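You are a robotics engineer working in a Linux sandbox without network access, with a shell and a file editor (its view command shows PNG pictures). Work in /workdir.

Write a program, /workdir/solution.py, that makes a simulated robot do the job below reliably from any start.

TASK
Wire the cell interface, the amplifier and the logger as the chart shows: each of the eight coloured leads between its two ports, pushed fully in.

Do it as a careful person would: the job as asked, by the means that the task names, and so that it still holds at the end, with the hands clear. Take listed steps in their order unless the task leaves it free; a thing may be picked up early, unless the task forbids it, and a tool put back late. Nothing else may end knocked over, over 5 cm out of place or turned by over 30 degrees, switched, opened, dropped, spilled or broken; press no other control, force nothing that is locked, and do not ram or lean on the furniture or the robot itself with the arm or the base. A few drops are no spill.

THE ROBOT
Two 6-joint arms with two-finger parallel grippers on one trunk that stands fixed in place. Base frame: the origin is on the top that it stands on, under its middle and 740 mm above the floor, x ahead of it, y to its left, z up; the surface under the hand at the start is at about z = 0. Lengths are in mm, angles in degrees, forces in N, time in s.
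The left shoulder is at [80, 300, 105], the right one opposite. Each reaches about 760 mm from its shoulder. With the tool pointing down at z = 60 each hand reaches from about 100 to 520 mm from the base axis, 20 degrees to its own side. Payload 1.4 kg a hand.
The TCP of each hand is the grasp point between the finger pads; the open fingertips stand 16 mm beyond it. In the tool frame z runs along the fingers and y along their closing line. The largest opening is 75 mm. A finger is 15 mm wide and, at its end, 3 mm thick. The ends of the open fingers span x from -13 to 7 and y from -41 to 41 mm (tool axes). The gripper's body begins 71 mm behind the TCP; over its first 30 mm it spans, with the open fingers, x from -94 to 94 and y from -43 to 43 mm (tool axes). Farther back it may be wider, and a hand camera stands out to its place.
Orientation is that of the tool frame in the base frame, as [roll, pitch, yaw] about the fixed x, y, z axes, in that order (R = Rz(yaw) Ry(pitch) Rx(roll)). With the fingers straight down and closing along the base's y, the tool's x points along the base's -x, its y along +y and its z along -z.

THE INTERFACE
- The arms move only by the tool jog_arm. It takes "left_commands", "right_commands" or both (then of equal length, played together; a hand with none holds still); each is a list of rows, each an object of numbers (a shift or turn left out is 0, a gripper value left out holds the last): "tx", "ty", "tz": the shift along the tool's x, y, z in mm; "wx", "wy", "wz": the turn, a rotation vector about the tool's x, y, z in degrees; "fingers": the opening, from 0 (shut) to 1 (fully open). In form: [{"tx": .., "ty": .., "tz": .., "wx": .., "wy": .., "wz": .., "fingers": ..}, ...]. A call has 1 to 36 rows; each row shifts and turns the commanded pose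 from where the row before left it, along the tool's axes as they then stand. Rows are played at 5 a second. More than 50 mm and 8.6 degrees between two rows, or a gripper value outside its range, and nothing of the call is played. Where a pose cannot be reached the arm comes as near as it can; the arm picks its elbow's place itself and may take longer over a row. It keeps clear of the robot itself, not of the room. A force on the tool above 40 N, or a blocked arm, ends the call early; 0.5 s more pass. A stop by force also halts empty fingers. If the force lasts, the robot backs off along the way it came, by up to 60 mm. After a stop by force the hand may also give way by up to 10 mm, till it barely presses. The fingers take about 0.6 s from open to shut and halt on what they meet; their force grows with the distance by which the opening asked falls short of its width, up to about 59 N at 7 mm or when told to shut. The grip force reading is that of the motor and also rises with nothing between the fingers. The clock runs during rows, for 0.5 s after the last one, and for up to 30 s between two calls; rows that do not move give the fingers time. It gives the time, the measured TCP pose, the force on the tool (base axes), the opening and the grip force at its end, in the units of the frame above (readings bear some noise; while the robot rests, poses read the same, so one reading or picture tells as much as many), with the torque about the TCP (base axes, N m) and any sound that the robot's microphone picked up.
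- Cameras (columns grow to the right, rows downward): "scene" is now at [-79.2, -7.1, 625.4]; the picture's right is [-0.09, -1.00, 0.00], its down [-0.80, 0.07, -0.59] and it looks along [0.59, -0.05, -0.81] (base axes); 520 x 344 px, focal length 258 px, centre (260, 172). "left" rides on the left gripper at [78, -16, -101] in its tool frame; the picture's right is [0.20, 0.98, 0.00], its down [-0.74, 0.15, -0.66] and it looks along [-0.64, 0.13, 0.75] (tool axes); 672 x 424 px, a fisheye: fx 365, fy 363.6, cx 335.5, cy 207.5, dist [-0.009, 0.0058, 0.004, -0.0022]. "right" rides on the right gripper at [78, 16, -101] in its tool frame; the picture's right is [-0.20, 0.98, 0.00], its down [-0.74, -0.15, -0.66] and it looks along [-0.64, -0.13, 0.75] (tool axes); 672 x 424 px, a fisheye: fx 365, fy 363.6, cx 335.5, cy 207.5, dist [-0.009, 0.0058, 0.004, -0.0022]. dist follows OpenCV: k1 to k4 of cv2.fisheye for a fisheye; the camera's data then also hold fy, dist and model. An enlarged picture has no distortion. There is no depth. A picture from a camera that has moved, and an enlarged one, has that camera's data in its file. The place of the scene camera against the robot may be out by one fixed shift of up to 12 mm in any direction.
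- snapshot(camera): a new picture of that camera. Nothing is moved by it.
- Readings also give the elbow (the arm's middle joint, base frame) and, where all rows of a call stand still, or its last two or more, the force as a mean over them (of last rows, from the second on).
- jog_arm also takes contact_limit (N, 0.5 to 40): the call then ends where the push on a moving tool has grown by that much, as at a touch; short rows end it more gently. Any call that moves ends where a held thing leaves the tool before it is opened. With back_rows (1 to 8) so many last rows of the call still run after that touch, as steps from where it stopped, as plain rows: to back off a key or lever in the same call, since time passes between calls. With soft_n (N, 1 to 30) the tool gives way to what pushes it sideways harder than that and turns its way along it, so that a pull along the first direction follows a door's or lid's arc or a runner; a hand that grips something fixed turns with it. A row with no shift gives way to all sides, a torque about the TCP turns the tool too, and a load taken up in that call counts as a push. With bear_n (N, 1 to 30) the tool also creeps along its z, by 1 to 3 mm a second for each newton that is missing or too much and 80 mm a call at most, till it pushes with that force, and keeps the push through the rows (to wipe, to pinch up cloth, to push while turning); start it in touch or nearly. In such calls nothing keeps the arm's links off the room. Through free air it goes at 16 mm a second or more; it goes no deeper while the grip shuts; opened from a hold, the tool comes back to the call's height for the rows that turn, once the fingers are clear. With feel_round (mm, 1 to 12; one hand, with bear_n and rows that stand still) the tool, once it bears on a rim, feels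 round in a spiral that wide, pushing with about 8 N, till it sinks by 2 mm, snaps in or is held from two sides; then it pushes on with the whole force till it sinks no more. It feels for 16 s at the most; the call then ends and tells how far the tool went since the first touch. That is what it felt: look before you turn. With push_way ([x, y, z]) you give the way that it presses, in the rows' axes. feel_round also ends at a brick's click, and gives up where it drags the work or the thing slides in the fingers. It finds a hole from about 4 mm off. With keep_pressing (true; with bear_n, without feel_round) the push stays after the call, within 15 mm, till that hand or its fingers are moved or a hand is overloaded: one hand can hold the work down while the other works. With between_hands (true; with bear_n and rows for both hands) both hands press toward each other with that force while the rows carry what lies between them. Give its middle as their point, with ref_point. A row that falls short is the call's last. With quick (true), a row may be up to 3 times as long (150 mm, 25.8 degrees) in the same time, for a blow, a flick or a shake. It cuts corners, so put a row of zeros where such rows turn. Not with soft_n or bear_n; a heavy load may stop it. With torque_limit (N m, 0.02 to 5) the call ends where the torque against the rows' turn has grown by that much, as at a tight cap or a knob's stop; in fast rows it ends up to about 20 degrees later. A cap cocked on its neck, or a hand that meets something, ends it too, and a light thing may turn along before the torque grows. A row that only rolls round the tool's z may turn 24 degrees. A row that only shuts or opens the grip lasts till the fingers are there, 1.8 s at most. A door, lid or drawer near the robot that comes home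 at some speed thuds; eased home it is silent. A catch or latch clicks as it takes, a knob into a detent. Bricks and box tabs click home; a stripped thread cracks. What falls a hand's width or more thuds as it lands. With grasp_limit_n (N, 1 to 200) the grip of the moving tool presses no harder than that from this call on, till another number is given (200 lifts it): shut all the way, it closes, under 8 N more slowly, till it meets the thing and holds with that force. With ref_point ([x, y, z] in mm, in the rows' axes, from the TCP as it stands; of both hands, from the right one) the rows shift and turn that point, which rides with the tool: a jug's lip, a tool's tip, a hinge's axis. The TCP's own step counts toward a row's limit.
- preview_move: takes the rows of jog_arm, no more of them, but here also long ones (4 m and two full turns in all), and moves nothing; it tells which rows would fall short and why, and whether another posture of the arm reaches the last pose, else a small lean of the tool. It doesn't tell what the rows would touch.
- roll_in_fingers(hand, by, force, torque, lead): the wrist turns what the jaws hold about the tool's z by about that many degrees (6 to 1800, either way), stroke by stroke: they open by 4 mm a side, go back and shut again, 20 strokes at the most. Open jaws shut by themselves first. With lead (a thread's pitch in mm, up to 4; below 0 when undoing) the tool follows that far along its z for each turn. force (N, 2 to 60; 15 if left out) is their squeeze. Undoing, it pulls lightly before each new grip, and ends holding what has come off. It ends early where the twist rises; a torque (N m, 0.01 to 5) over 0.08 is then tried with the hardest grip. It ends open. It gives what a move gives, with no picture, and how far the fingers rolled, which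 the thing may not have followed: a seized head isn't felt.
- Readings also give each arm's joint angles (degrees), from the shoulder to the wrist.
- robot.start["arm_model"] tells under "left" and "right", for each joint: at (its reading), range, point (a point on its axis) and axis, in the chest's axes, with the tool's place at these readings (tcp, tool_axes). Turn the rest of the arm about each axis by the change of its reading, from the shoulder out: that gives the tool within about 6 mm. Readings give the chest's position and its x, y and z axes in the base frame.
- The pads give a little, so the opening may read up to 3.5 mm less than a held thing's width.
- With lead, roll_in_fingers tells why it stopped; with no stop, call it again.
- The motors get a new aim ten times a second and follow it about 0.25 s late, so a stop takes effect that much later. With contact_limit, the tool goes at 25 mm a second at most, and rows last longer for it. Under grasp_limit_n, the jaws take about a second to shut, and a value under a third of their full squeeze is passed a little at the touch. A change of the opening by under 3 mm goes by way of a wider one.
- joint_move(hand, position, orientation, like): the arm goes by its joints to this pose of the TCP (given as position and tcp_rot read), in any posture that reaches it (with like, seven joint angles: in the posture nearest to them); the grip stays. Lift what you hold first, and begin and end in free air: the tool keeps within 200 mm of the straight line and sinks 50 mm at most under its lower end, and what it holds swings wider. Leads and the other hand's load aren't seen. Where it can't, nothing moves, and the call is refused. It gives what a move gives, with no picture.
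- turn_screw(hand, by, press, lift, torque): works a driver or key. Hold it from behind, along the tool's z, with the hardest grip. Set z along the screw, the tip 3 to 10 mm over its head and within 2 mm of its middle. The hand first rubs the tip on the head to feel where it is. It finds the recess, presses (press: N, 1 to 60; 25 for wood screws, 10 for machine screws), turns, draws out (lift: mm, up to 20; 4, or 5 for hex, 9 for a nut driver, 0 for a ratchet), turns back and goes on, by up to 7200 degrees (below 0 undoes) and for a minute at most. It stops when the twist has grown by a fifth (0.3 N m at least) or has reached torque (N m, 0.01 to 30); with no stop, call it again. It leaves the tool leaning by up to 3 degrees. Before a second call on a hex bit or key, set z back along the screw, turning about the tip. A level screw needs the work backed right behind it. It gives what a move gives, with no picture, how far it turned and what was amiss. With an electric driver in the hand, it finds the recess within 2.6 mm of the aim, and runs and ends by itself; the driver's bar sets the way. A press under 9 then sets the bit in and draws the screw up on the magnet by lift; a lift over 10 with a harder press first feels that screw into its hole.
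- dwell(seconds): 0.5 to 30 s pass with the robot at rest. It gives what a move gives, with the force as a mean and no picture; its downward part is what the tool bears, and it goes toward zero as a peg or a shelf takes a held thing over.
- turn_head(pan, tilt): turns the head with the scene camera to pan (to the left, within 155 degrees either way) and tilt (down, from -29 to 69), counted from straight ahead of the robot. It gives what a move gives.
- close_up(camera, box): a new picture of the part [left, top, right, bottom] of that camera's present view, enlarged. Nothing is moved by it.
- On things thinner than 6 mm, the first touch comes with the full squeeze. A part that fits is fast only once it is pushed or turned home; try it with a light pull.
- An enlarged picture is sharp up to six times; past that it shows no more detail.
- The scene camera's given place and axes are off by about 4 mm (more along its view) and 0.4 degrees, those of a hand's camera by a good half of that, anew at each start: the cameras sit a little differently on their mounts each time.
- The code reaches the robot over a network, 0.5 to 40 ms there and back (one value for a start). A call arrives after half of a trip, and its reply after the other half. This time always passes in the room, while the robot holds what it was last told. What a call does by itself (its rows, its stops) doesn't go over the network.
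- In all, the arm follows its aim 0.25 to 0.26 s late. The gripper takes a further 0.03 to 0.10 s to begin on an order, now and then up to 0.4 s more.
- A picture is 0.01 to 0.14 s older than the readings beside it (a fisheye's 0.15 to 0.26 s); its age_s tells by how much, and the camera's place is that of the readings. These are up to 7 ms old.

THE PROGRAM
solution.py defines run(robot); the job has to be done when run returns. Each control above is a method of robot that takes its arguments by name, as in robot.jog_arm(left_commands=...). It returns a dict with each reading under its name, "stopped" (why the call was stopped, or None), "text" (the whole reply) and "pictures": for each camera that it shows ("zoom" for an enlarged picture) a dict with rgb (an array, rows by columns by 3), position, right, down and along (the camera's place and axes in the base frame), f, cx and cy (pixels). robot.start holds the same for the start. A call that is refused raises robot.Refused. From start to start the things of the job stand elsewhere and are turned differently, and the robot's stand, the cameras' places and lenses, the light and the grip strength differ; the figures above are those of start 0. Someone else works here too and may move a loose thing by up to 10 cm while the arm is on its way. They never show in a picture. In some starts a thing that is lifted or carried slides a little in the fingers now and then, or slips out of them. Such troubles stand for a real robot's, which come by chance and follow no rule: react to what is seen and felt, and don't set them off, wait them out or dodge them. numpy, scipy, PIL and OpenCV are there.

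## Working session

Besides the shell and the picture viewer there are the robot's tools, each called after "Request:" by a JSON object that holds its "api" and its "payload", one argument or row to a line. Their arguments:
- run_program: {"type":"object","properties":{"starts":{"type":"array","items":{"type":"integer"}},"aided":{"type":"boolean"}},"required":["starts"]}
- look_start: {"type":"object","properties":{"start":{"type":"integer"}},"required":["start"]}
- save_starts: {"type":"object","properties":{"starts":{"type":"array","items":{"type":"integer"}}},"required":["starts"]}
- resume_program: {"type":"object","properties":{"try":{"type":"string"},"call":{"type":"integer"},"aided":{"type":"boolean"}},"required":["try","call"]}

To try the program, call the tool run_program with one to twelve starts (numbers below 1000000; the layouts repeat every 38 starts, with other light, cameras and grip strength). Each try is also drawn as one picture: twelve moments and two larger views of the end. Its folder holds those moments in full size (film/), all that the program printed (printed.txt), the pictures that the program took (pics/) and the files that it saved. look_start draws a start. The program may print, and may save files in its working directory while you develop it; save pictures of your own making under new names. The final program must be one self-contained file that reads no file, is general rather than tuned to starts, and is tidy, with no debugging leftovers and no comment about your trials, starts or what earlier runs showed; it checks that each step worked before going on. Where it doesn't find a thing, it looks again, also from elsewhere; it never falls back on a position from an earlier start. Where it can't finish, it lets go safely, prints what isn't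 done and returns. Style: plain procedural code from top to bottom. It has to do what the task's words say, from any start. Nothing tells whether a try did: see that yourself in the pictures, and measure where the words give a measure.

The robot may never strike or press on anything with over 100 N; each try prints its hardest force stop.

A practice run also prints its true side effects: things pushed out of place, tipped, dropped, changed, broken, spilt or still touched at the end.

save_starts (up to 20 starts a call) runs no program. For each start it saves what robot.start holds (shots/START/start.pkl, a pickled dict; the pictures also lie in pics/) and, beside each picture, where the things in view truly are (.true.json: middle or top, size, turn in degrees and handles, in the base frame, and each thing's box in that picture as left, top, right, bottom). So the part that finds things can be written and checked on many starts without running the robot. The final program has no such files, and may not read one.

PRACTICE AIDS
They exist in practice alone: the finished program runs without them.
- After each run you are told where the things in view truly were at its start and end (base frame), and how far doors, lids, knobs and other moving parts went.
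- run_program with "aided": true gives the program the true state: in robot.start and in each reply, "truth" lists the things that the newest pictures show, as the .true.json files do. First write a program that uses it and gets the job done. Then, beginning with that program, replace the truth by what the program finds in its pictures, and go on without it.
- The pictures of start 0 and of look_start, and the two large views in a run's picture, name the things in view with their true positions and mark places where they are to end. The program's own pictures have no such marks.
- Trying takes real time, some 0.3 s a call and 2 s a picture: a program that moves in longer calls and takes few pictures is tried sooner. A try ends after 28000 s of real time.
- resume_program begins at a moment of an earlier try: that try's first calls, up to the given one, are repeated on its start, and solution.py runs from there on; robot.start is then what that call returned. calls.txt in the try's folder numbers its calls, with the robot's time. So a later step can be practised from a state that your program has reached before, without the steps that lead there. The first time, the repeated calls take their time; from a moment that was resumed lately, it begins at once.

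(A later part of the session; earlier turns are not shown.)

```bash
cd /workdir && cat parts/p6_plan.py
```

```text
# ---------------------------------------------------------------- choosing the next step

PLUGGING_GRASPS = [(twist, LEAN) for twist in (0, 12, -12, 24, -24)]
ANY_GRASPS = [(twist + back, lean) for twist in (0, 14, -14, 28, -28) for lean in (LEAN, 22, 4) for back in (0, 180)]
CABLE_GRASPS = [(twist + back, lean) for twist in (0, 25, -25, 50, -50) for lean in (LEAN, 22, 4) for back in (0, 180)]
OUT_OF_REACH = 12   # the steps that are counted for a plug that no hand can take
HANGING = 8   # what a lead that hangs from a port counts, where a loose one counts 1


def stagings(job, blocks, port):
    """For each hand that can plug into a port, the pose before that port to which it brings the plug."""
    T, found = port_pose(job.belief, port), {}
    for hand, back in product(SIDE, (18, 12, 6)):
        outer, inner = (plug @ inverse(USUAL_GRIP) for plug in (at_depth(T, -back - 6, 12), at_depth(T, FULL_DEPTH + 12)))
        if reach_joints(job, hand, inner) is not None and fits(job, blocks, hand, [outer], hand_balls(hand, 24, None)):
            found.setdefault(hand, at_depth(T, -back, 12))
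    return found


def from_panels(job, points):
    """How far points lie in front of the rack."""
    beyond = [abs(apply(inverse(port_pose(job.belief, (box, 0))), points) - box_span(box).mean(0))
              - np.diff(box_span(box), axis=0) / 2 for box in range(3)]
    return np.linalg.norm(np.maximum(beyond, 0)[..., :2], axis=-1).min(0)


def anchor_of(job, colour):
    """The bend of a lead behind its plug that is already in; None if neither is."""
    return next((apply(seat_pose(job, port), BEND) for port in CHART[colour] if port in job.seated), None)


def from_anchor(case, point):
    return np.inf if case.anchor is None else np.linalg.norm(point - case.anchor)


def other_leads(job, table, colour):
    """A map of what is in the way. Leads that hang from a port count far more: one that is caught drags its box."""
    others = {name: lead for name, lead in table.leads.items() if name != colour}
    hanging = sum(lead * (name in job.seated.values()) for name, lead in others.items())
    eye, spots = table.view['pose'][:3, 3], TABLE - TABLE[0, 0]
    beneath = [sample(hanging, (spots + (TABLE - eye) * (z - HALF) / (eye[2] - z))[..., 1::-1])
               for z in range(3, 44, 5)]
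    return sum(others.values()) + HANGING * np.max(beneath, 0)


def under_fingers(others, plug, twist):
    """The values of a map along the pin of a plug, and where the fingers come down on it."""
    pin = apply(plug, points_of(np.arange(14, 33, 2), steps(3, 3), [0]))
    return on_table(others, np.r_[pin, apply(plug @ pose(turn(z=twist)), points_of(steps(12, 2), steps(18, 3), [0]))])


def hemmed_in(others, plug):
    """The share of the room for the fingers at a plug that hanging leads take up."""
    return (under_fingers(others, plug, 0) > HANGING / 2).mean()


def best_grasp(job, case, hand, plug, grasps):
    """The cost, twist and lean of the best grasp: clear of other leads, and unlike those that failed here.

    None if the hand has no room.
    """
    failed = [step.grasp for step in job.failed
              if step.hand == hand and np.linalg.norm(step.thing.pose[:3, 3] - plug[:3, 3]) < 20]
    costs = []
    for twist, lean in grasps:
        likeness = sum(0.25 + np.exp(-np.hypot(wrapped(twist - old[0]), lean - old[1]) / 25) for old in failed)
        costs.append((700 * under_fingers(case.others, plug, twist).mean() + 160 * likeness
                      + 2 * abs(wrapped(twist, 90)) + 0.1 * abs(twist) + 0.3 * (LEAN - lean), twist, lean))
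    return next((grasp for grasp in sorted(costs) if can_grasp(job, case.blocks, hand, plug, *grasp[1:])), None)


def unease(job, case, places, ahead=(0, 15)):
    """What it costs for a plug to lie at each of the places: other leads, the rack, the robot and the table's ends.

    ahead: how much farther on it may come to lie.
    """
    x, y, _ = middles = np.array([place[:3, 3] for place in places]).T
    crowd = np.mean([on_table(case.crowd, [apply(place, [far, 0, 0]) for place in places]) for far in ahead], axis=0)
    return (600 * crowd + 3 * np.maximum(0, 110 - from_panels(job, middles.T)) + 1.5 * np.maximum(0, 190 - x)
            + 2 * np.maximum(0, 190 - np.hypot(x - 60, abs(y) - 300)) + 2 * np.maximum(0, abs(y - job.wall - 600) - 440))


def place_round(pivot, way, distance):
    """The pose of the far plug of a lead that comes out of a port, bends at the pivot and runs off this way."""
    return level_pose([*pivot[:2], HALF] + distance * turn(z=way)[:, 0], np.sign(way) * min(abs(way) - 35, 100))


def laying_places(job, case, pivot):
    """Where a hand may lay the far plug of a lead that comes from the pivot, and the costs."""
    sides, ways, distances = points_of([1, -1], np.arange(84, 156, 7), np.arange(165, 286, 30)).T
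    places = [place_round(pivot, way, distance) for way, distance in zip(sides * ways, distances)]
    return places, unease(job, case, places) + np.maximum(0, 225 - distances)


def landing_places(job, case, first, second):
    """Where a lead that goes into its first port may let its far plug down, and the costs.

    The stiff lead sets the distance. On its way to the second port it should not cross itself before the camera.
    """
    pivot, on = apply(seat_pose(job, first), BEND), (seat_pose(job, second) - seat_pose(job, first))[1, 3]
    ways = points_of([1, -1], np.arange(84, 137, 4)).prod(1)
    places = [place_round(pivot, way, 183 + 0.8 * abs(way)) for way in ways]
    return places, unease(job, case, places, (-25, 0, 30)) + 250 * (ways * on < 0) * (abs(on) < 150)


def steps_to_go(job, blocks, plug, takers):
    """About how many steps it takes till one of the takers can take a plug at this pose for plugging."""
    for count, (hands, grasps) in enumerate(((takers, PLUGGING_GRASPS), (takers, ANY_GRASPS), (SIDE, ANY_GRASPS))):
        if any(can_grasp(job, blocks, hand, plug, *grasp) for grasp in grasps for hand in hands):
            return count
    return OUT_OF_REACH


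def best_place(job, blocks, places, costs, takers, step_cost, allowed):
    """The cost and the pose of the best allowed place, with step_cost for each further step that is to be expected."""
    costs, best = costs + job.chance.uniform(0, 5, len(places)), (np.inf, None)
    for index in costs.argsort():
        cost = costs[index] if costs[index] < best[0] and allowed(places[index]) else np.inf
        for off, ahead in ((0, 35), (-25, 10), (25, 10), (0, 0), (0, -25)):
            if cost < best[0]:
                likely = places[index] @ pose(turn(z=off), [ahead, off, 0])
                cost += step_cost / 5 * steps_to_go(job, blocks, likely, takers)
        if cost < best[0]:
            best = cost, places[index]
    return best


def can_lay(job, blocks, hand, grip, spot):
    T = spot @ inverse(grip)
    return fits(job, blocks, hand, [T, hover(T)], hand_balls(hand, 28, None), 10)


def can_land(job, hand, landing):
    """Whether a hand can let the far end of a lead down at this pose."""
    x, y, _ = apply(landing, [60, 0, 0])
    return (150 < np.hypot(x - 60, y - 300 * SIDE[hand]) < 580 and x > 140 and abs(y - job.wall - 600) < 540
            and from_panels(job, [landing[:3, 3]])[0] > 60)


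def new_step(cost, hand, thing, grasp, goal, pick=pick_plug, port=None, landing=None, low=False):
    """A hand picks a thing and takes it to the pose goal: high or low over the table, and from there into a port."""
    return SimpleNamespace(cost=cost + grasp[0] + 800 * max(0, 1.65 - thing.score), hand=hand, thing=thing,
                           grasp=grasp[1:], goal=goal, pick=pick, port=port, landing=landing, low=low)


def snared(job, case, plug):
    """Whether a plug lies among hanging leads, so that one of them may get between the fingers."""
    return hemmed_in(case.others, plug.pose) > 0.2 and job.moves[case.colour] < 4


def plugging_steps(job, case):
    """The ways to take a plug straight to one of its ports."""
    for plug, port, hand in product(case.plugs, case.ports, SIDE):
        if hand not in case.ports[port] or snared(job, case, plug):
            continue
        grasp, cost, landing = best_grasp(job, case, hand, plug.pose, PLUGGING_GRASPS), 0, None
        if grasp is None:
            continue
        for second in set(case.ports) - {port}:
            cost, landing = best_place(job, case.blocks, *landing_places(job, case, port, second), case.ports[second],
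                                       300, lambda T: can_land(job, hand, T))
        yield new_step(cost, hand, plug, grasp, case.ports[port][hand], port=port, landing=landing)


def moving_steps(job, case):
    """The ways to take a plug up only to lay it, or the lead's other end, where it can be taken for plugging.

    A snared plug is only shifted a little.
    """
    other_end, moves = pose(turn(z=180), [-SPAN - 80, 0, 0]), job.moves[case.colour]
    for plug, hand in product(case.plugs, SIDE):
        grasp, low = best_grasp(job, case, hand, plug.pose, ANY_GRASPS), snared(job, case, plug)
        if grasp is None:
            continue
        grip, flown = grip_after(plug.pose, grasp[1], grasp_pose(plug.pose, *grasp[1:])), case.anchor is None and not low
        if low:
            places = [shifted(plug.pose, 40 * turn(z=way)[:, 0]) for way in range(0, 360, 30)]
            costs = unease(job, case, places) / 3
        elif flown:
            places = [level_pose([x, y, HALF], side * heading) for x, y, side, heading
                      in points_of([190, 230, 270], steps(400, 50), [1, -1], [90, 75])]
            costs = unease(job, case, places) + 0.5 * unease(job, case, [T @ other_end for T in places])
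        else:
            places, costs = laying_places(job, case, case.anchor)

        def allowed(goal):
            return ((case.anchor is None or np.linalg.norm(apply(goal, BEND) - case.anchor) < SPAN - 15)
                    and (not flown or can_land(job, hand, goal @ other_end))
                    and can_lay(job, case.blocks, hand, grip, goal))

        for end in [np.eye(4), other_end] if flown else [np.eye(4)]:
            cost, place = best_place(job, case.blocks, places, costs, case.takers, 50 if low else 500 * (1 + moves),
                                     lambda T: allowed(T @ end))
            if place is not None:
                yield new_step(cost + 100 * moves, hand, plug, grasp, place @ end, low=low,
                               landing=place @ end @ other_end if flown else None)


def loose_ends(case):
    """The points of a lead that are in view and nearest to its loose plugs."""
    points = TABLE[case.lead > 0]
    ends = [np.median(points, 0) if case.anchor is None else case.anchor]
    for _ in case.ports:
        distances = np.linalg.norm(points - ends[-1], axis=1)
        ends.append(points[np.argmax(distances * (distances < SPAN + 120))])
    return ends[1:]


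def pinches(case, end):
    """Poses on a cable where it lies free on the table, headed toward one end of it and not far from there."""
    points = TABLE[case.lead > 0]
    lengths = np.linalg.norm(points - end, axis=1)
    for index in lengths.argsort()[:np.sum(lengths < 190):70]:
        cable = cable_at(case.lead, level_pose(points[index], bearing(end - points[index])))
        if cable is not None and not hemmed_in(case.others, cable) and from_anchor(case, points[index]) > 110:
            yield cable


def drawing_steps(job, case):
    """The ways to draw a plug into the open by its cable."""
    if not case.lead.any() or job.moves[case.colour] > 7:
        return
    for end in loose_ends(case):
        for cable, hand in product(pinches(case, end), SIDE):
            grasp, length = best_grasp(job, case, hand, cable, CABLE_GRASPS), np.linalg.norm(end - cable[:3, 3])
            goals = [shifted(cable, far * turn(z=way)[:, 0]) for far, way in product((70, 130), range(0, 360, 24))]
            goals = [goal for goal in goals if np.linalg.norm(end - goal[:3, 3]) > length + 35
                     and from_anchor(case, goal[:3, 3]) <= from_anchor(case, cable[:3, 3])]
            if grasp is None or not goals:
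                continue
            grip = inverse(grasp_pose(cable, *grasp[1:])) @ cable
            places = [level_pose(goal[:3, 3], bearing(end - goal[:3, 3])) @ pose(place=[length, 0, 0])
                      for goal in goals]

            def goal_for(place):
                return pose(cable[:3, :3], apply(place, [-length, 0, 0]))

            costs = unease(job, case, places) / 3 + unease(job, case, goals) / 6
            cost, place = best_place(job, case.blocks, places, costs, case.takers, 20, lambda T: all(
                can_lay(job, case.blocks, hand, grip, spot) for spot in (goal_for(T), (goal_for(T) + cable) / 2)))
            if place is not None:
                yield new_step(cost + 100 * job.moves[case.colour] + length / 2, hand,
                               SimpleNamespace(colour=case.colour, pose=cable, score=2), grasp, goal_for(place),
                               pick=pick_cable, low=True)


def far_end_of(case, plug):
    """About where the bend at the other end of a plug's lead is."""
    if case.anchor is not None:
        return case.anchor
    if len(case.plugs) == 2 and case.plugs[1].score > 1.55:
        return apply(case.plugs[case.plugs[0] is plug].pose, BEND)
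    ways = np.r_[TABLE[case.lead > 0], [apply(plug.pose, BEND)]] - plug.pose[:3, 3]
    distances = np.linalg.norm(ways, axis=1)
    farthest = np.argmax(distances * (distances < SPAN + 110))
    return plug.pose[:3, 3] + ways[farthest] * max(0.88, 220 / distances[farthest])


def case_of(job, table, searched, colour):
    """All that bears on the next step with a lead. Its takers are the hands that reach one of its empty ports."""
    blocks, others = obstacles(job), other_leads(job, table, colour)
    ports = {port: stagings(job, blocks, port) for port in CHART[colour] if port not in job.seated}
    return SimpleNamespace(colour=colour, lead=table.leads[colour], plugs=find_plugs(job, searched, colour),
                           anchor=anchor_of(job, colour), ports=ports, takers=sorted(set().union(*ports.values())),
                           blocks=blocks, others=others, crowd=cv2.GaussianBlur(others, (0, 0), 22))


def choose_step(job, table, searched):
    """The best step, with the plugs taken from the map searched; None if there is none.

    A lead that is begun or was moved comes first, then those nearest to the rack, where the finished ones will hang.
    """
    turns, best = {}, SimpleNamespace(cost=np.inf)
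    for colour in unfinished(job):
        ahead = np.average(TABLE[..., 0], weights=table.leads[colour] + 1e-9)
        turns[colour] = 150 * job.failures[colour]
        if anchor_of(job, colour) is None:
            turns[colour] += 1000 if job.moves[colour] else 4000 - 5 * ahead
    for colour in sorted(turns, key=turns.get):
        if turns[colour] > best.cost:
            break
        case = case_of(job, table, searched, colour)
        stuck = all(steps_to_go(job, case.blocks, plug.pose, case.takers) == OUT_OF_REACH for plug in case.plugs)
        drawing = -700 if stuck else 1500 if case.anchor is None else 700
        for least, ways in ((0, plugging_steps), (200, moving_steps), (drawing, drawing_steps)):
            for step in ways(job, case) if turns[colour] + least < best.cost else ():
                step.cost += turns[colour] + least + job.chance.uniform(0, 1 + 60 * job.failures[colour])
                step.case, best = case, min(best, step, key=lambda step: step.cost)
    return best if best.cost < np.inf else None


# ---------------------------------------------------------------- the job

def get_ready(job):
    """Lifts both arms out of the head's view, and finds the cameras' mounts, the wall and the boxes."""
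    for hand in SIDE:
        raised = tool_pose(job.aim[hand][:3, 3] + [-20, 0, 65], 0, 20)
        path = sweep(hand, [joints_for(hand, job.aim[hand]), joints_for(hand, raised), RAISED], 42)
        play(job, hand, [forward(hand, q) for q in path], 48, FULL_OPENING)
        measure_mount(job, hand)
        play(job, hand, [forward(hand, q) for q in sweep(hand, [RAISED, PARKED], 42)], 48)
    for view in head_views(job):
        boxes = find_boxes(view)
        if boxes:
            break
    else:
        raise Trouble('the three boxes were not found')
    for box, T in boxes.items():
        place_box(job, box, T)
    for box, T in boxes.items():
        seen, information, _ = fit_edges(view, T, disc_outline(range(PORTS[box])), (4, 3, 2, 2), (15, 15, 15, 1, 1, 5))
        learn(job, view, (box, 0), seen, information)
    job.wall = find_wall(view)


def calibrate(job, hand, sights):
    """Looks at ports from several postures, the first from afar, to learn how the arm is off its readings."""
    first = True
    for port, heading, lean, distance in sights:
        ahead = np.array([78, 0, -101]) + distance * np.array([-0.39, 0, 0.92])
        T = tool_pose(port_pose(job.belief, port)[:3, 3], heading, lean) @ pose(place=-ahead)
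        if not fits(job, obstacles(job), hand, [T], hand_balls(hand, 0, None), 25):
            continue
        try:
            travel(job, hand, [T], 0)
            picture = hand_view(job, hand, ahead, 200 if first else 160)
            seen = sight_port(job, picture, port, port_pose(job.belief, port), 39 if first else 10, least=0.7)
            learn(job, picture, port, *seen[:2])
            first = False
        except Trouble as trouble:
            print(f'calibrating the {hand} arm: {trouble}')
    park(job, hand)
    if first:
        raise Trouble(f'the {hand} hand does not see the panels')


def withdraw(job, hand):
    """Opens the fingers, lifts the hand clear and parks it."""
    if job.reply[hand + '_gripper_width'] < 20:
        set_fingers(job, hand, 24)
    job.grip[hand] = None
    for lift, outward in ((0, 0), (20, -10), (0, 50), (40, -20), (40, 50), (60, -30)):
        try:
            T = where(job, hand)
            shift = turn(z=outward_of(hand, T[:3, 3])) @ [outward, 0, lift]
            if outward or T[2, 3] < 80:
                move(job, hand, [shifted(hover(T), shift)], 14, rest=0, free=False)
            park(job, hand)
            break
        except Trouble as trouble:
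            print(f'parking the {hand} arm: {trouble}')
    else:
        raise Trouble(f'the {hand} arm cannot be parked')
    while job.lessons:
        learn(job, *job.lessons.pop())


def put_back(job, step, pivot):
    """Lays the held plug at a free place, or else on the table close by.

    One that may have a hanging lead between the fingers goes back to where it came from.
    """
    hand, case, blocks, spot = step.hand, step.case, obstacles(job), step.thing.pose
    if not hemmed_in(case.others, spot):
        spot = best_place(job, blocks, *laying_places(job, case, pivot), case.takers, 300,
                          lambda T: can_lay(job, blocks, hand, job.grip[hand], T))[1]
    if spot is not None:
        with suppress(Trouble):
            if not step.low:
                bring(job, hand, spot, pivot)
            return lay_down(job, hand, spot)
    held = where(job, hand) @ job.grip[hand]
    for back, share in points_of([0, 30, 60, 100, 150], [1, 0.5, 0]):
        spot = level_pose([held[0, 3] - back, held[1, 3], HALF], share * heading_of(held))
        if can_lay(job, blocks, hand, job.grip[hand], spot) and from_panels(job, [spot[:3, 3]])[0] > 70:
            with suppress(Trouble):
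                travel(job, hand, [hover(spot @ inverse(job.grip[hand]))])
                return lay_down(job, hand, spot)


def do_step(job, step):
    colour, hand, pivot = step.case.colour, step.hand, far_end_of(step.case, step.thing)
    try:
        step.pick(job, hand, step.thing, *step.grasp)
        if not step.low:
            bring(job, hand, step.goal, pivot, step.landing)
        pivot = pivot if step.landing is None else apply(step.landing, BEND)
        if step.port is None:
            lay_down(job, hand, step.goal)
            job.moves[colour] += 1
            job.failures[colour] += 0.3
        else:
            carry(job, hand, [step.goal], 12)
            seat(job, hand, colour, step.port)
            make_sure(job, hand, step.port)
            job.moves[colour] = job.failures[colour] = 0
    except Trouble as trouble:
        print(f'{colour} lead: {trouble}')
        job.failures[colour] += 1
        job.failed.append(step)
        if job.grip[hand] is not None and holds_plug(job, hand):
            put_back(job, step, pivot)
    withdraw(job, hand)


def check_ports(job):
    """Looks at every port once more, and mends what has come loose."""
    blocks = obstacles(job)
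    hands = {port: min(stagings(job, blocks, port) or SIDE, key=lambda hand: -SIDE[hand] * seat_pose(job, port)[1, 3])
             for port in job.seated}
    for hand in SIDE:
        for port in sorted(port for port in hands if hands[port] == hand):
            try:
                make_sure(job, hand, port)
            except Trouble as trouble:
                print(f'checking port {port}: {trouble}')
                withdraw(job, hand)
        withdraw(job, hand)


def search_by_hand(job, table):
    """Lets the hands look over the table bit by bit; returns the best step with a plug that they see, or None."""
    found = []
    for hand, side in SIDE.items():
        for spot in points_of([170, 280], side * np.arange(60, 500, 140), [HALF]):
            with suppress(Trouble):
                picture = look_down(job, hand, spot, outward_of(hand, spot) / 2, 260, FULL_OPENING, 160)
                found.append(choose_step(job, table, map_leads(job, picture)))
        withdraw(job, hand)
    return min(filter(None, found), key=lambda step: step.cost, default=None)


def wire(job):
    """Does one step after the other till all leads are in, or till no step is left or too many have failed."""
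    for _ in range(60):
        table = survey(job)
        if not unfinished(job):
            check_ports(job)
            if not unfinished(job):
                return
            continue
        step = choose_step(job, table, table) or search_by_hand(job, table)
        if step is None or len(job.failed) > 24:
            return
        do_step(job, step)


def run(robot):
    start = robot.start
    job = SimpleNamespace(robot=robot, reply=start, aim={hand: read_pose(start, hand) for hand in SIDE},
                          belief=np.zeros(len(FIRST_DOUBT)), doubt=np.diag(np.square(FIRST_DOUBT)), lessons=[],
                          wall=None, seated={}, checked=set(), grip=dict.fromkeys(SIDE), snapped=False, engaged=False,
                          missed=[], failed=[], failures=Counter(), moves=Counter(), chance=np.random.default_rng(1))
    job.given_mount = {hand: inverse(job.aim[hand]) @ given_pose(start['pictures'][hand]) for hand in SIDE}
    job.mount = dict(job.given_mount)
    try:
        get_ready(job)
        calibrate(job, 'left', [((INTERFACE, 3), -10, 42, 290), ((INTERFACE, 2), 0, 35, 270), ((INTERFACE, 0), 35, 42, 190),
                                ((AMPLIFIER, 1), -40, 30, 190), ((AMPLIFIER, 3), 0, 45, 190)])
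        calibrate(job, 'right', [((AMPLIFIER, 4), 15, 42, 290), ((LOGGER, 0), 0, 35, 250), ((LOGGER, 0), -30, 42, 190),
                                 ((AMPLIFIER, 6), 40, 30, 190), ((AMPLIFIER, 3), 0, 45, 190)])
        wire(job)
    except (Trouble, robot.Refused) as trouble:
        print('stopped:', trouble)
    undone = [colour for colour, ports in CHART.items() if not job.checked.issuperset(ports)]
    print('not done, or not seen to be fully in: ' + ', '.join(undone) if undone else 'all eight leads are fully in')
```

```bash
cd /workdir && cat parts/p4_motion.py && cat parts/p1_geometry.py
```

```text
# ---------------------------------------------------------------- moving

def hand_balls(hand, opening, grip):
    """Balls (x, y, z, radius) that fill the hand and the plug that it holds, in the tool's frame.

    The first is the camera's housing.
    """
    finger = [(5, 14, 2), (-4, 14, 2), (4, 2, 3), (-15, 2, 3), (3, -12, 4), (-12, -12, 4), (-27, -12, 4), (-1, -34, 8),
              (-22, -34, 8), (-44, -34, 8), (-5, -56, 12), (-30, -56, 12), (-56, -56, 12), (-82, -62, 12)]
    balls = [(85, -17 * SIDE[hand], -110, 28), (78, -16 * SIDE[hand], -101, 18), (45, -8 * SIDE[hand], -112, 10),
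             (15, 0, -118, 10), (-44, 0, -125, 38), (-44, 0, -165, 42)]
    balls += [(x, side * (opening / 2 + r), z, r) for x, z, r in finger for side in (1, -1)]
    balls += points_of(np.linspace(-88, 1, 5), np.linspace(-37, 37, 4), [-77, -95], [7]).tolist()
    if grip is not None:
        balls += [(*apply(grip, [x, 0, 0]), r) for x, r in ((-15, 6), (-4, 9), (6, 9), (19, 3), (TIP - 2, 2))]
    return np.array(balls)


def obstacles(job):
    """All that an arm must keep off, as blocks: inverse poses, middles and half sizes.

    The last four are the parked left and right arm, and their bases.
    """
    blocks = [(port_pose(job.belief, (box, 0)), box_span(box)) for box in range(3)]
    blocks += [(port_pose(job.belief, port), [[-48, -8, -12], [0, 8, 8]]) for port in job.seated]
    behind = port_pose(job.belief, (AMPLIFIER, 0))[0, 3] + BOX_DEPTH
    spans = [[[behind, -2000, 0], [2000, 2000, 2000]], [[-2000, -2000, 0], [2000, job.wall + 10, 2000]],
             [[-40, -40, 0], [40, 40, 2000]], [[-140, -90, 540], [40, 90, 2000]]]
    spans += [[[10, 300 * side - 105, 0], [105, 300 * side + 105, 45]] for side in SIDE.values()]
    spans += [[[-130, 300 * side - 90, 420], [200, 300 * side + 90, 800]] for side in SIDE.values()]
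    spans += [[[5, 300 * side - 54, 0], [122, 300 * side + 54, 149]] for side in SIDE.values()]
    blocks += [(np.eye(4), span) for span in spans]
    spans = np.array([span for _, span in blocks], float)
    return np.array([inverse(T) for T, _ in blocks]), spans.mean(1), (spans[:, 1] - spans[:, 0]) / 2


def room(blocks, hand, q, balls):
    """The least distance of the arm from the blocks or of its hand from the upper arm, and the hand's least height.

    The robot keeps the camera's housing off itself.
    """
    points, T = links(hand, q)
    upper, held = np.linspace(points[0], points[1], 5), apply(T, balls[:, :3])
    centres = np.r_[upper[1:], held, np.linspace(points[1], points[2], 6)[1:], points[3:]]
    radii = np.r_[40, 40, 40, 50, balls[:, 3], np.full(6, 48)]
    local = np.einsum('bij,nj->bni', blocks[0][:, :3, :3], centres) + blocks[0][:, None, :3, 3]
    beyond = abs(local - blocks[1][:, None]) - blocks[2][:, None]
    distances = np.linalg.norm(np.maximum(beyond, 0), axis=2) + np.minimum(beyond.max(2), 0) - radii
    distances[-2:, :5] = distances[-4 if hand == 'left' else -3] = np.inf
    own = np.linalg.norm(held[1:, None] - upper, axis=2) - balls[1:, 3:] - 55
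    return min(distances.min(), own.min()), (centres[:, 2] - radii).min()


def workable(hand, q, spare=0):
    """Whether the joints are in range, the elbow is bent and the wrist is well off the axis of the base."""
    out = (links(hand, q)[0][3] - links(hand, q)[0][0]) @ turn(z=q[0])[:, 0] + 20
    return q[2] > 24 and out > 45 and np.all((q > JOINT_LOW + spare) & (q < JOINT_HIGH - spare))


def reach_joints(job, hand, T):
    """The joint angles for a true pose; None if the arm cannot work there."""
    q = joints_for(hand, T)
    return q if q[2] > 24 and workable(hand, q - joint_errors(job.belief, hand, q)) else None


def fits(job, blocks, hand, poses, balls, margin=3.0):
    for T in poses:
        q = reach_joints(job, hand, T)
        if q is None or room(blocks, hand, q, balls)[0] < margin:
            return False
    return True


def row_count(A, B, pace):
    step = to_vector(inverse(A) @ B)
    return max(np.linalg.norm(step[:3]) / pace, np.linalg.norm(step[3:]) / 7.5)


def trailing(job, hand):
    return np.linalg.norm(read_pose(job.reply, hand)[:3, 3] - job.aim[hand][:3, 3])


def settle(job, hand, aim):
    """Commands a pose close by, exactly and whatever was commanded before."""
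    angles = Rotation.from_matrix(aim[:3, :3]).as_euler('xyz', degrees=True)
    try:
        job.reply = job.robot.joint_move(hand=hand, position=aim[:3, 3].tolist(), orientation=angles.tolist(),
                                         like=list(job.reply[hand + '_joint angles']))
    except job.robot.Refused as refusal:
        job.aim[hand] = read_pose(job.reply, hand)
        raise Trouble(f'the {hand} arm cannot get there: {refusal}')
    job.aim[hand] = read_pose(job.reply, hand) if job.reply['stopped'] else aim
    if job.reply['stopped'] or trailing(job, hand) > 10:
        raise Trouble(f'the {hand} arm is held back')


def play(job, hand, aims, pace=45, opening=None, rest=1, free=True, **options):
    """Commands the poses one after the other, along straight lines of at most pace mm a row.

    free: nothing holds the tool, so that it has to arrive.
    """
    poses = [job.aim[hand]]
    for aim in aims:
        last = poses[-1]
        count, step = int(row_count(last, aim, pace)) + 1, to_vector(inverse(last) @ aim)
        poses += [last @ from_vector(step * k / count) for k in range(1, count + 1)]
    poses += poses[-1:] * rest
    rows = [dict(zip(('tx', 'ty', 'tz', 'wx', 'wy', 'wz'), to_vector(inverse(A) @ B).tolist()))
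            for A, B in zip(poses, poses[1:])]
    if opening is not None:
        rows[0]['fingers'] = opening / FULL_OPENING
    for first in range(0, len(rows), 36):
        job.reply = job.robot.jog_arm(**{hand + '_commands': rows[first:first + 36]}, **options)
        job.snapped |= 'snap' in str(job.reply.get('heard'))
        job.aim[hand] = read_pose(job.reply, hand) if job.reply['stopped'] else poses[:first + 37][-1]
        if job.reply['stopped'] and options:
            return
        if job.reply['stopped']:
            raise Trouble(f"the {hand} arm was stopped: {job.reply['stopped']}")
        if 'out of reach' in job.reply['text'] and trailing(job, hand) > 25:
            settle(job, hand, read_pose(job.reply, hand))
            raise Trouble(f'the {hand} arm fell short')
        if free and trailing(job, hand) > 6:
            settle(job, hand, job.aim[hand])


def move(job, hand, goals, pace=10, **options):
    """A short move along straight lines through true poses."""
    play(job, hand, [reading_for(job.belief, hand, T) for T in goals], pace, **options)
    return where(job, hand)


def move_exactly(job, hand, T):
    settle(job, hand, reading_for(job.belief, hand, T))
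    job.reply = job.robot.dwell(seconds=0.7)   # the pictures lag behind the readings


def set_fingers(job, hand, opening):
    play(job, hand, [], opening=opening, rest=3, free=False)
    return job.reply[hand + '_gripper_width']


def sweep(hand, stops, pace):
    """Joint angles from stop to stop, one set a row."""
    path = []
    for a, b in zip(stops, stops[1:]):
        probes = [forward(hand, q) for q in np.linspace(a, b, 6)]
        count = int(5.2 * max(row_count(A, B, pace) for A, B in zip(probes, probes[1:]))) + 1
        path += list(np.linspace(a, b, count + 1)[1:])
    return path


def detours(job, hand, start, goal):
    """Lists of stops between two postures, the plainest first."""
    yield []
    for lift in (30, 70, 120):
        raised = [reach_joints(job, hand, shifted(forward(hand, q), [-0.5 * lift, 0, lift])) for q in (start, goal)]
        raised = [q for q in raised if q is not None]
        yield from [[q] for q in raised] + [raised]
    chance = np.random.default_rng(0)
    for spread in np.linspace(0.1, 1, 200):
        yield [start + (goal - start) * share + spread * (chance.uniform(0, 0.5) * (PARKED - start)
                                                          + chance.normal(0, 20, 6)) for share in (0.2, 0.8)]


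def route(job, hand, start, goal, balls, pace, allowed=None):
    """Joint angles, one set a row, that lead clear of all things; None if there is no such way."""
    blocks = obstacles(job)
    least = np.min([(12, 60)] + [np.array(room(blocks, hand, q, balls)) - 1.5 for q in (start, goal)], axis=0)
    for stops in detours(job, hand, start, goal):
        if all(workable(hand, q, 4) for q in stops):
            path = sweep(hand, [start, *stops, goal], pace)
            if all(np.all(room(blocks, hand, q, balls) >= least) and (allowed is None or allowed(forward(hand, q)))
                   for q in path):
                return path
    return None


def travel(job, hand, goals, opening=None, anchor=None):
    """Takes the tool through true poses, clear of all things; a held plug stays within its lead of the anchor."""
    grip, poses = job.grip[hand], [where(job, hand), *goals]
    balls = hand_balls(hand, max(job.reply[hand + '_gripper_width'], opening or 0), grip)
    stops = [joints_for(hand, T) for T in poses]

    def stretch(T):
        return 0 if anchor is None else np.linalg.norm(apply(T @ grip, BEND) - anchor)

    most, path = max(SPAN, *map(stretch, poses)) + 10, []
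    for start, goal in zip(stops, stops[1:]):
        part = route(job, hand, start, goal, balls, 42 if grip is None else 26, lambda T: stretch(T) <= most)
        if part is None:
            raise Trouble(f'the {hand} arm finds no free way')
        path += part
    play(job, hand, [reading_for(job.belief, hand, forward(hand, q)) for q in path], 48, opening)


def park(job, hand):
    travel(job, hand, [forward(hand, PARKED)])
from collections import Counter
from contextlib import suppress
from itertools import product
from types import SimpleNamespace

import cv2
import numpy as np
from scipy.ndimage import percentile_filter
from scipy.spatial.transform import Rotation

# Lengths are in mm, angles in degrees, poses are 4x4 matrices.

# The chart: the two ports of each lead, as (box, place counted from the left).
INTERFACE, AMPLIFIER, LOGGER = 0, 1, 2
CHART = {
    'red': [(INTERFACE, 0), (AMPLIFIER, 1)],      # FX - 2
    'orange': [(INTERFACE, 1), (AMPLIFIER, 0)],   # FY - 1
    'yellow': [(INTERFACE, 2), (AMPLIFIER, 3)],   # FZ - 4
    'green': [(INTERFACE, 3), (AMPLIFIER, 2)],    # MX - 3
    'blue': [(INTERFACE, 4), (AMPLIFIER, 5)],     # MY - 6
    'purple': [(INTERFACE, 5), (AMPLIFIER, 4)],   # MZ - 5
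    'white': [(AMPLIFIER, 6), (LOGGER, 0)],       # OUT - IN
    'black': [(AMPLIFIER, 7), (LOGGER, 1)],       # SYNC - TRIG
}

HUES = {'red': 33, 'orange': 56, 'yellow': 78, 'green': 162, 'blue': 249, 'purple': 306}

# A box's frame sits in its first port, with x into the box and z up.
PORTS, BOX_HEIGHT, BOX_DEPTH = (6, 8, 2), (84, 94, 84), 125
PITCH, PORT_Z, DISC, PANEL_RIM = 32.0, 41.0, 12.07, 25.0

# A plug's frame sits in the middle of its square body, with x toward the pin.
HALF, TIP, COLLAR, TAIL = 7.0, 29.7, 16.0, -21.0
FULL_DEPTH = TIP - COLLAR
HOME_DEPTH = 11.3                # a pin that is deeper than this has passed the port's catch
BEND = np.array([-50.0, 0, 0])   # the stiff cable runs straight to about here
SPAN = 277.0                     # a lead's length between the bends at its two ends

# The arms. Joint angles are counted alike for both, from the base to the wrist.
SIDE = {'left': 1, 'right': -1}
UPPER_ARM, FOREARM, FOREARM_BEND, WRIST = 264.0, 252.24, 13.76, 74.0
WRIST_TO_TCP = np.array([44.2, 0.0, 166.7])
JOINT_LOW = np.array([-140, -84, 12, -84, -82, -114.0])
JOINT_HIGH = np.array([140, 110, 168, 84, 82, 114.0])
STIFFNESS = np.array([225, 225, 300, 15, 13, 13]) * 1000.0   # of the soft joints, in N mm a radian
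RAISED, PARKED = np.array([[0, -38, 100, 13, 0, 0.0], [0, -36, 92, -34, 0, 0]])
FINGER = [(7, 16, 3), (-5, 16, 3), (7, -12, 7), (-31, -12, 7), (7, -56, 25), (-52, -34, 16)]   # x, z, thickness
FULL_OPENING = 75.0
LEAN = 42   # with this lean the fingers clear a panel and the camera clears the table


class Trouble(Exception):
    """A step did not work; the hand withdraws and the scene is looked at anew."""


# ---------------------------------------------------------------- geometry

def turn(x=0.0, y=0.0, z=0.0):
    """Rotation matrix of a rotation vector."""
    return cv2.Rodrigues(np.radians([x, y, z]))[0]


def pose(rotation=np.eye(3), place=(0, 0, 0)):
    T = np.eye(4)
    T[:3, :3], T[:3, 3] = rotation, place
    return T


def inverse(T):
    return pose(T[:3, :3].T, -T[:3, :3].T @ T[:3, 3])


def apply(T, points):
    return np.asarray(points) @ T[:3, :3].T + T[:3, 3]


def from_vector(v):
    return pose(turn(*v[3:]), v[:3])


def to_vector(T):
    return np.r_[T[:3, 3], Rotation.from_matrix(T[:3, :3]).as_rotvec(degrees=True)]


def shifted(T, shift):
    return pose(T[:3, :3], T[:3, 3] + shift)


def wrapped(angle, half=180):
    return (angle + half) % (2 * half) - half


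def level_pose(place, heading):
    return pose(turn(z=heading), place)


def bearing(way):
    return np.degrees(np.arctan2(way[1], way[0]))


def heading_of(T):
    return bearing(T[:, 0])


def tool_pose(place, heading, lean):
    """Fingers down, their tips leaning forward along the heading, the camera behind."""
    return pose(turn(z=heading) @ turn(y=180 - lean), place)


def links(hand, q):
    """Shoulder, elbow, end of the forearm, wrist point, and the pose of the tool."""
    angles = np.radians([q[1], q[1] + q[2] - FOREARM_BEND, q[1] + q[2] + q[3]])
    lengths = np.array([UPPER_ARM, FOREARM, WRIST])
    out = np.cumsum(np.r_[20, lengths * np.sin(angles)])
    up = np.cumsum(np.r_[105, lengths * np.cos(angles)])
    swing = turn(z=q[0])
    points = np.c_[out, 0 * out, up] @ swing.T + [60, 300 * SIDE[hand], 0]
    R = swing @ turn(y=q[1] + q[2] + q[3]) @ turn(x=q[4]) @ turn(z=q[5])
    return points, pose(R, points[3] + R @ WRIST_TO_TCP)


def forward(hand, q):
    return links(hand, q)[1]


def jacobian(hand, q, point):
    """How a point of the tool moves with each joint, in mm a radian."""
    points, T = links(hand, q)
    across = turn(z=q[0])[:, 1]
    axes = np.array([[0, 0, 1], across, across, across, T[:3, :3] @ turn(z=-q[5])[:, 0], T[:3, 2]])
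    return np.cross(axes, apply(T, point) - np.array([[60, 300 * SIDE[hand], 0], *points, points[3]])).T


def joints_for(hand, T):
    """Joint angles for a tool pose; the elbow is straight where the pose is too far off."""
    w = T[:3, 3] - T[:3, :3] @ WRIST_TO_TCP - [60, 300 * SIDE[hand], 105]
    swing = bearing(w)
    M = turn(z=-swing) @ T[:3, :3]
    pitch = np.arctan2(M[0, 2], M[2, 2]) % (2 * np.pi)
    out, up = np.hypot(w[0], w[1]) - 20 - WRIST * np.sin(pitch), w[2] - WRIST * np.cos(pitch)
    bend = np.arccos(np.clip((out ** 2 + up ** 2 - UPPER_ARM ** 2 - FOREARM ** 2)
                             / (2 * UPPER_ARM * FOREARM), -1, 1))
    shoulder = np.degrees(np.arctan2(out, up)
                          - np.arctan2(FOREARM * np.sin(bend), UPPER_ARM + FOREARM * np.cos(bend)))
    elbow = np.degrees(bend) + FOREARM_BEND
    return np.array([swing, shoulder, elbow, np.degrees(pitch) - shoulder - elbow,
                     np.degrees(np.arcsin(np.clip(-M[1, 2], -1, 1))),
                     np.degrees(np.arctan2(M[1, 0], M[1, 1]))])


def outward_of(hand, point):
    """The heading from the base of an arm to a point."""
    return bearing([point[0] - 60, point[1] - 300 * SIDE[hand]])


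def read_pose(reply, hand):
    return pose(Rotation.from_euler('xyz', reply[hand + '_tcp_rot'], degrees=True).as_matrix(),
                reply[hand + '_position'])


def grid_of(*axes):
    return np.stack(np.meshgrid(*axes, indexing='ij'), -1).astype(float)


def points_of(*axes):
    return grid_of(*axes).reshape(-1, len(axes))


def steps(reach, step):
    return np.arange(-round(reach / step), round(reach / step) + 1) * step


def box_span(box):
    """The lowest and the highest corner of a box, in its frame."""
    return np.array([[0, -PANEL_RIM - PITCH * (PORTS[box] - 1), -PORT_Z],
                     [BOX_DEPTH, PANEL_RIM, BOX_HEIGHT[box] - PORT_Z]])
```

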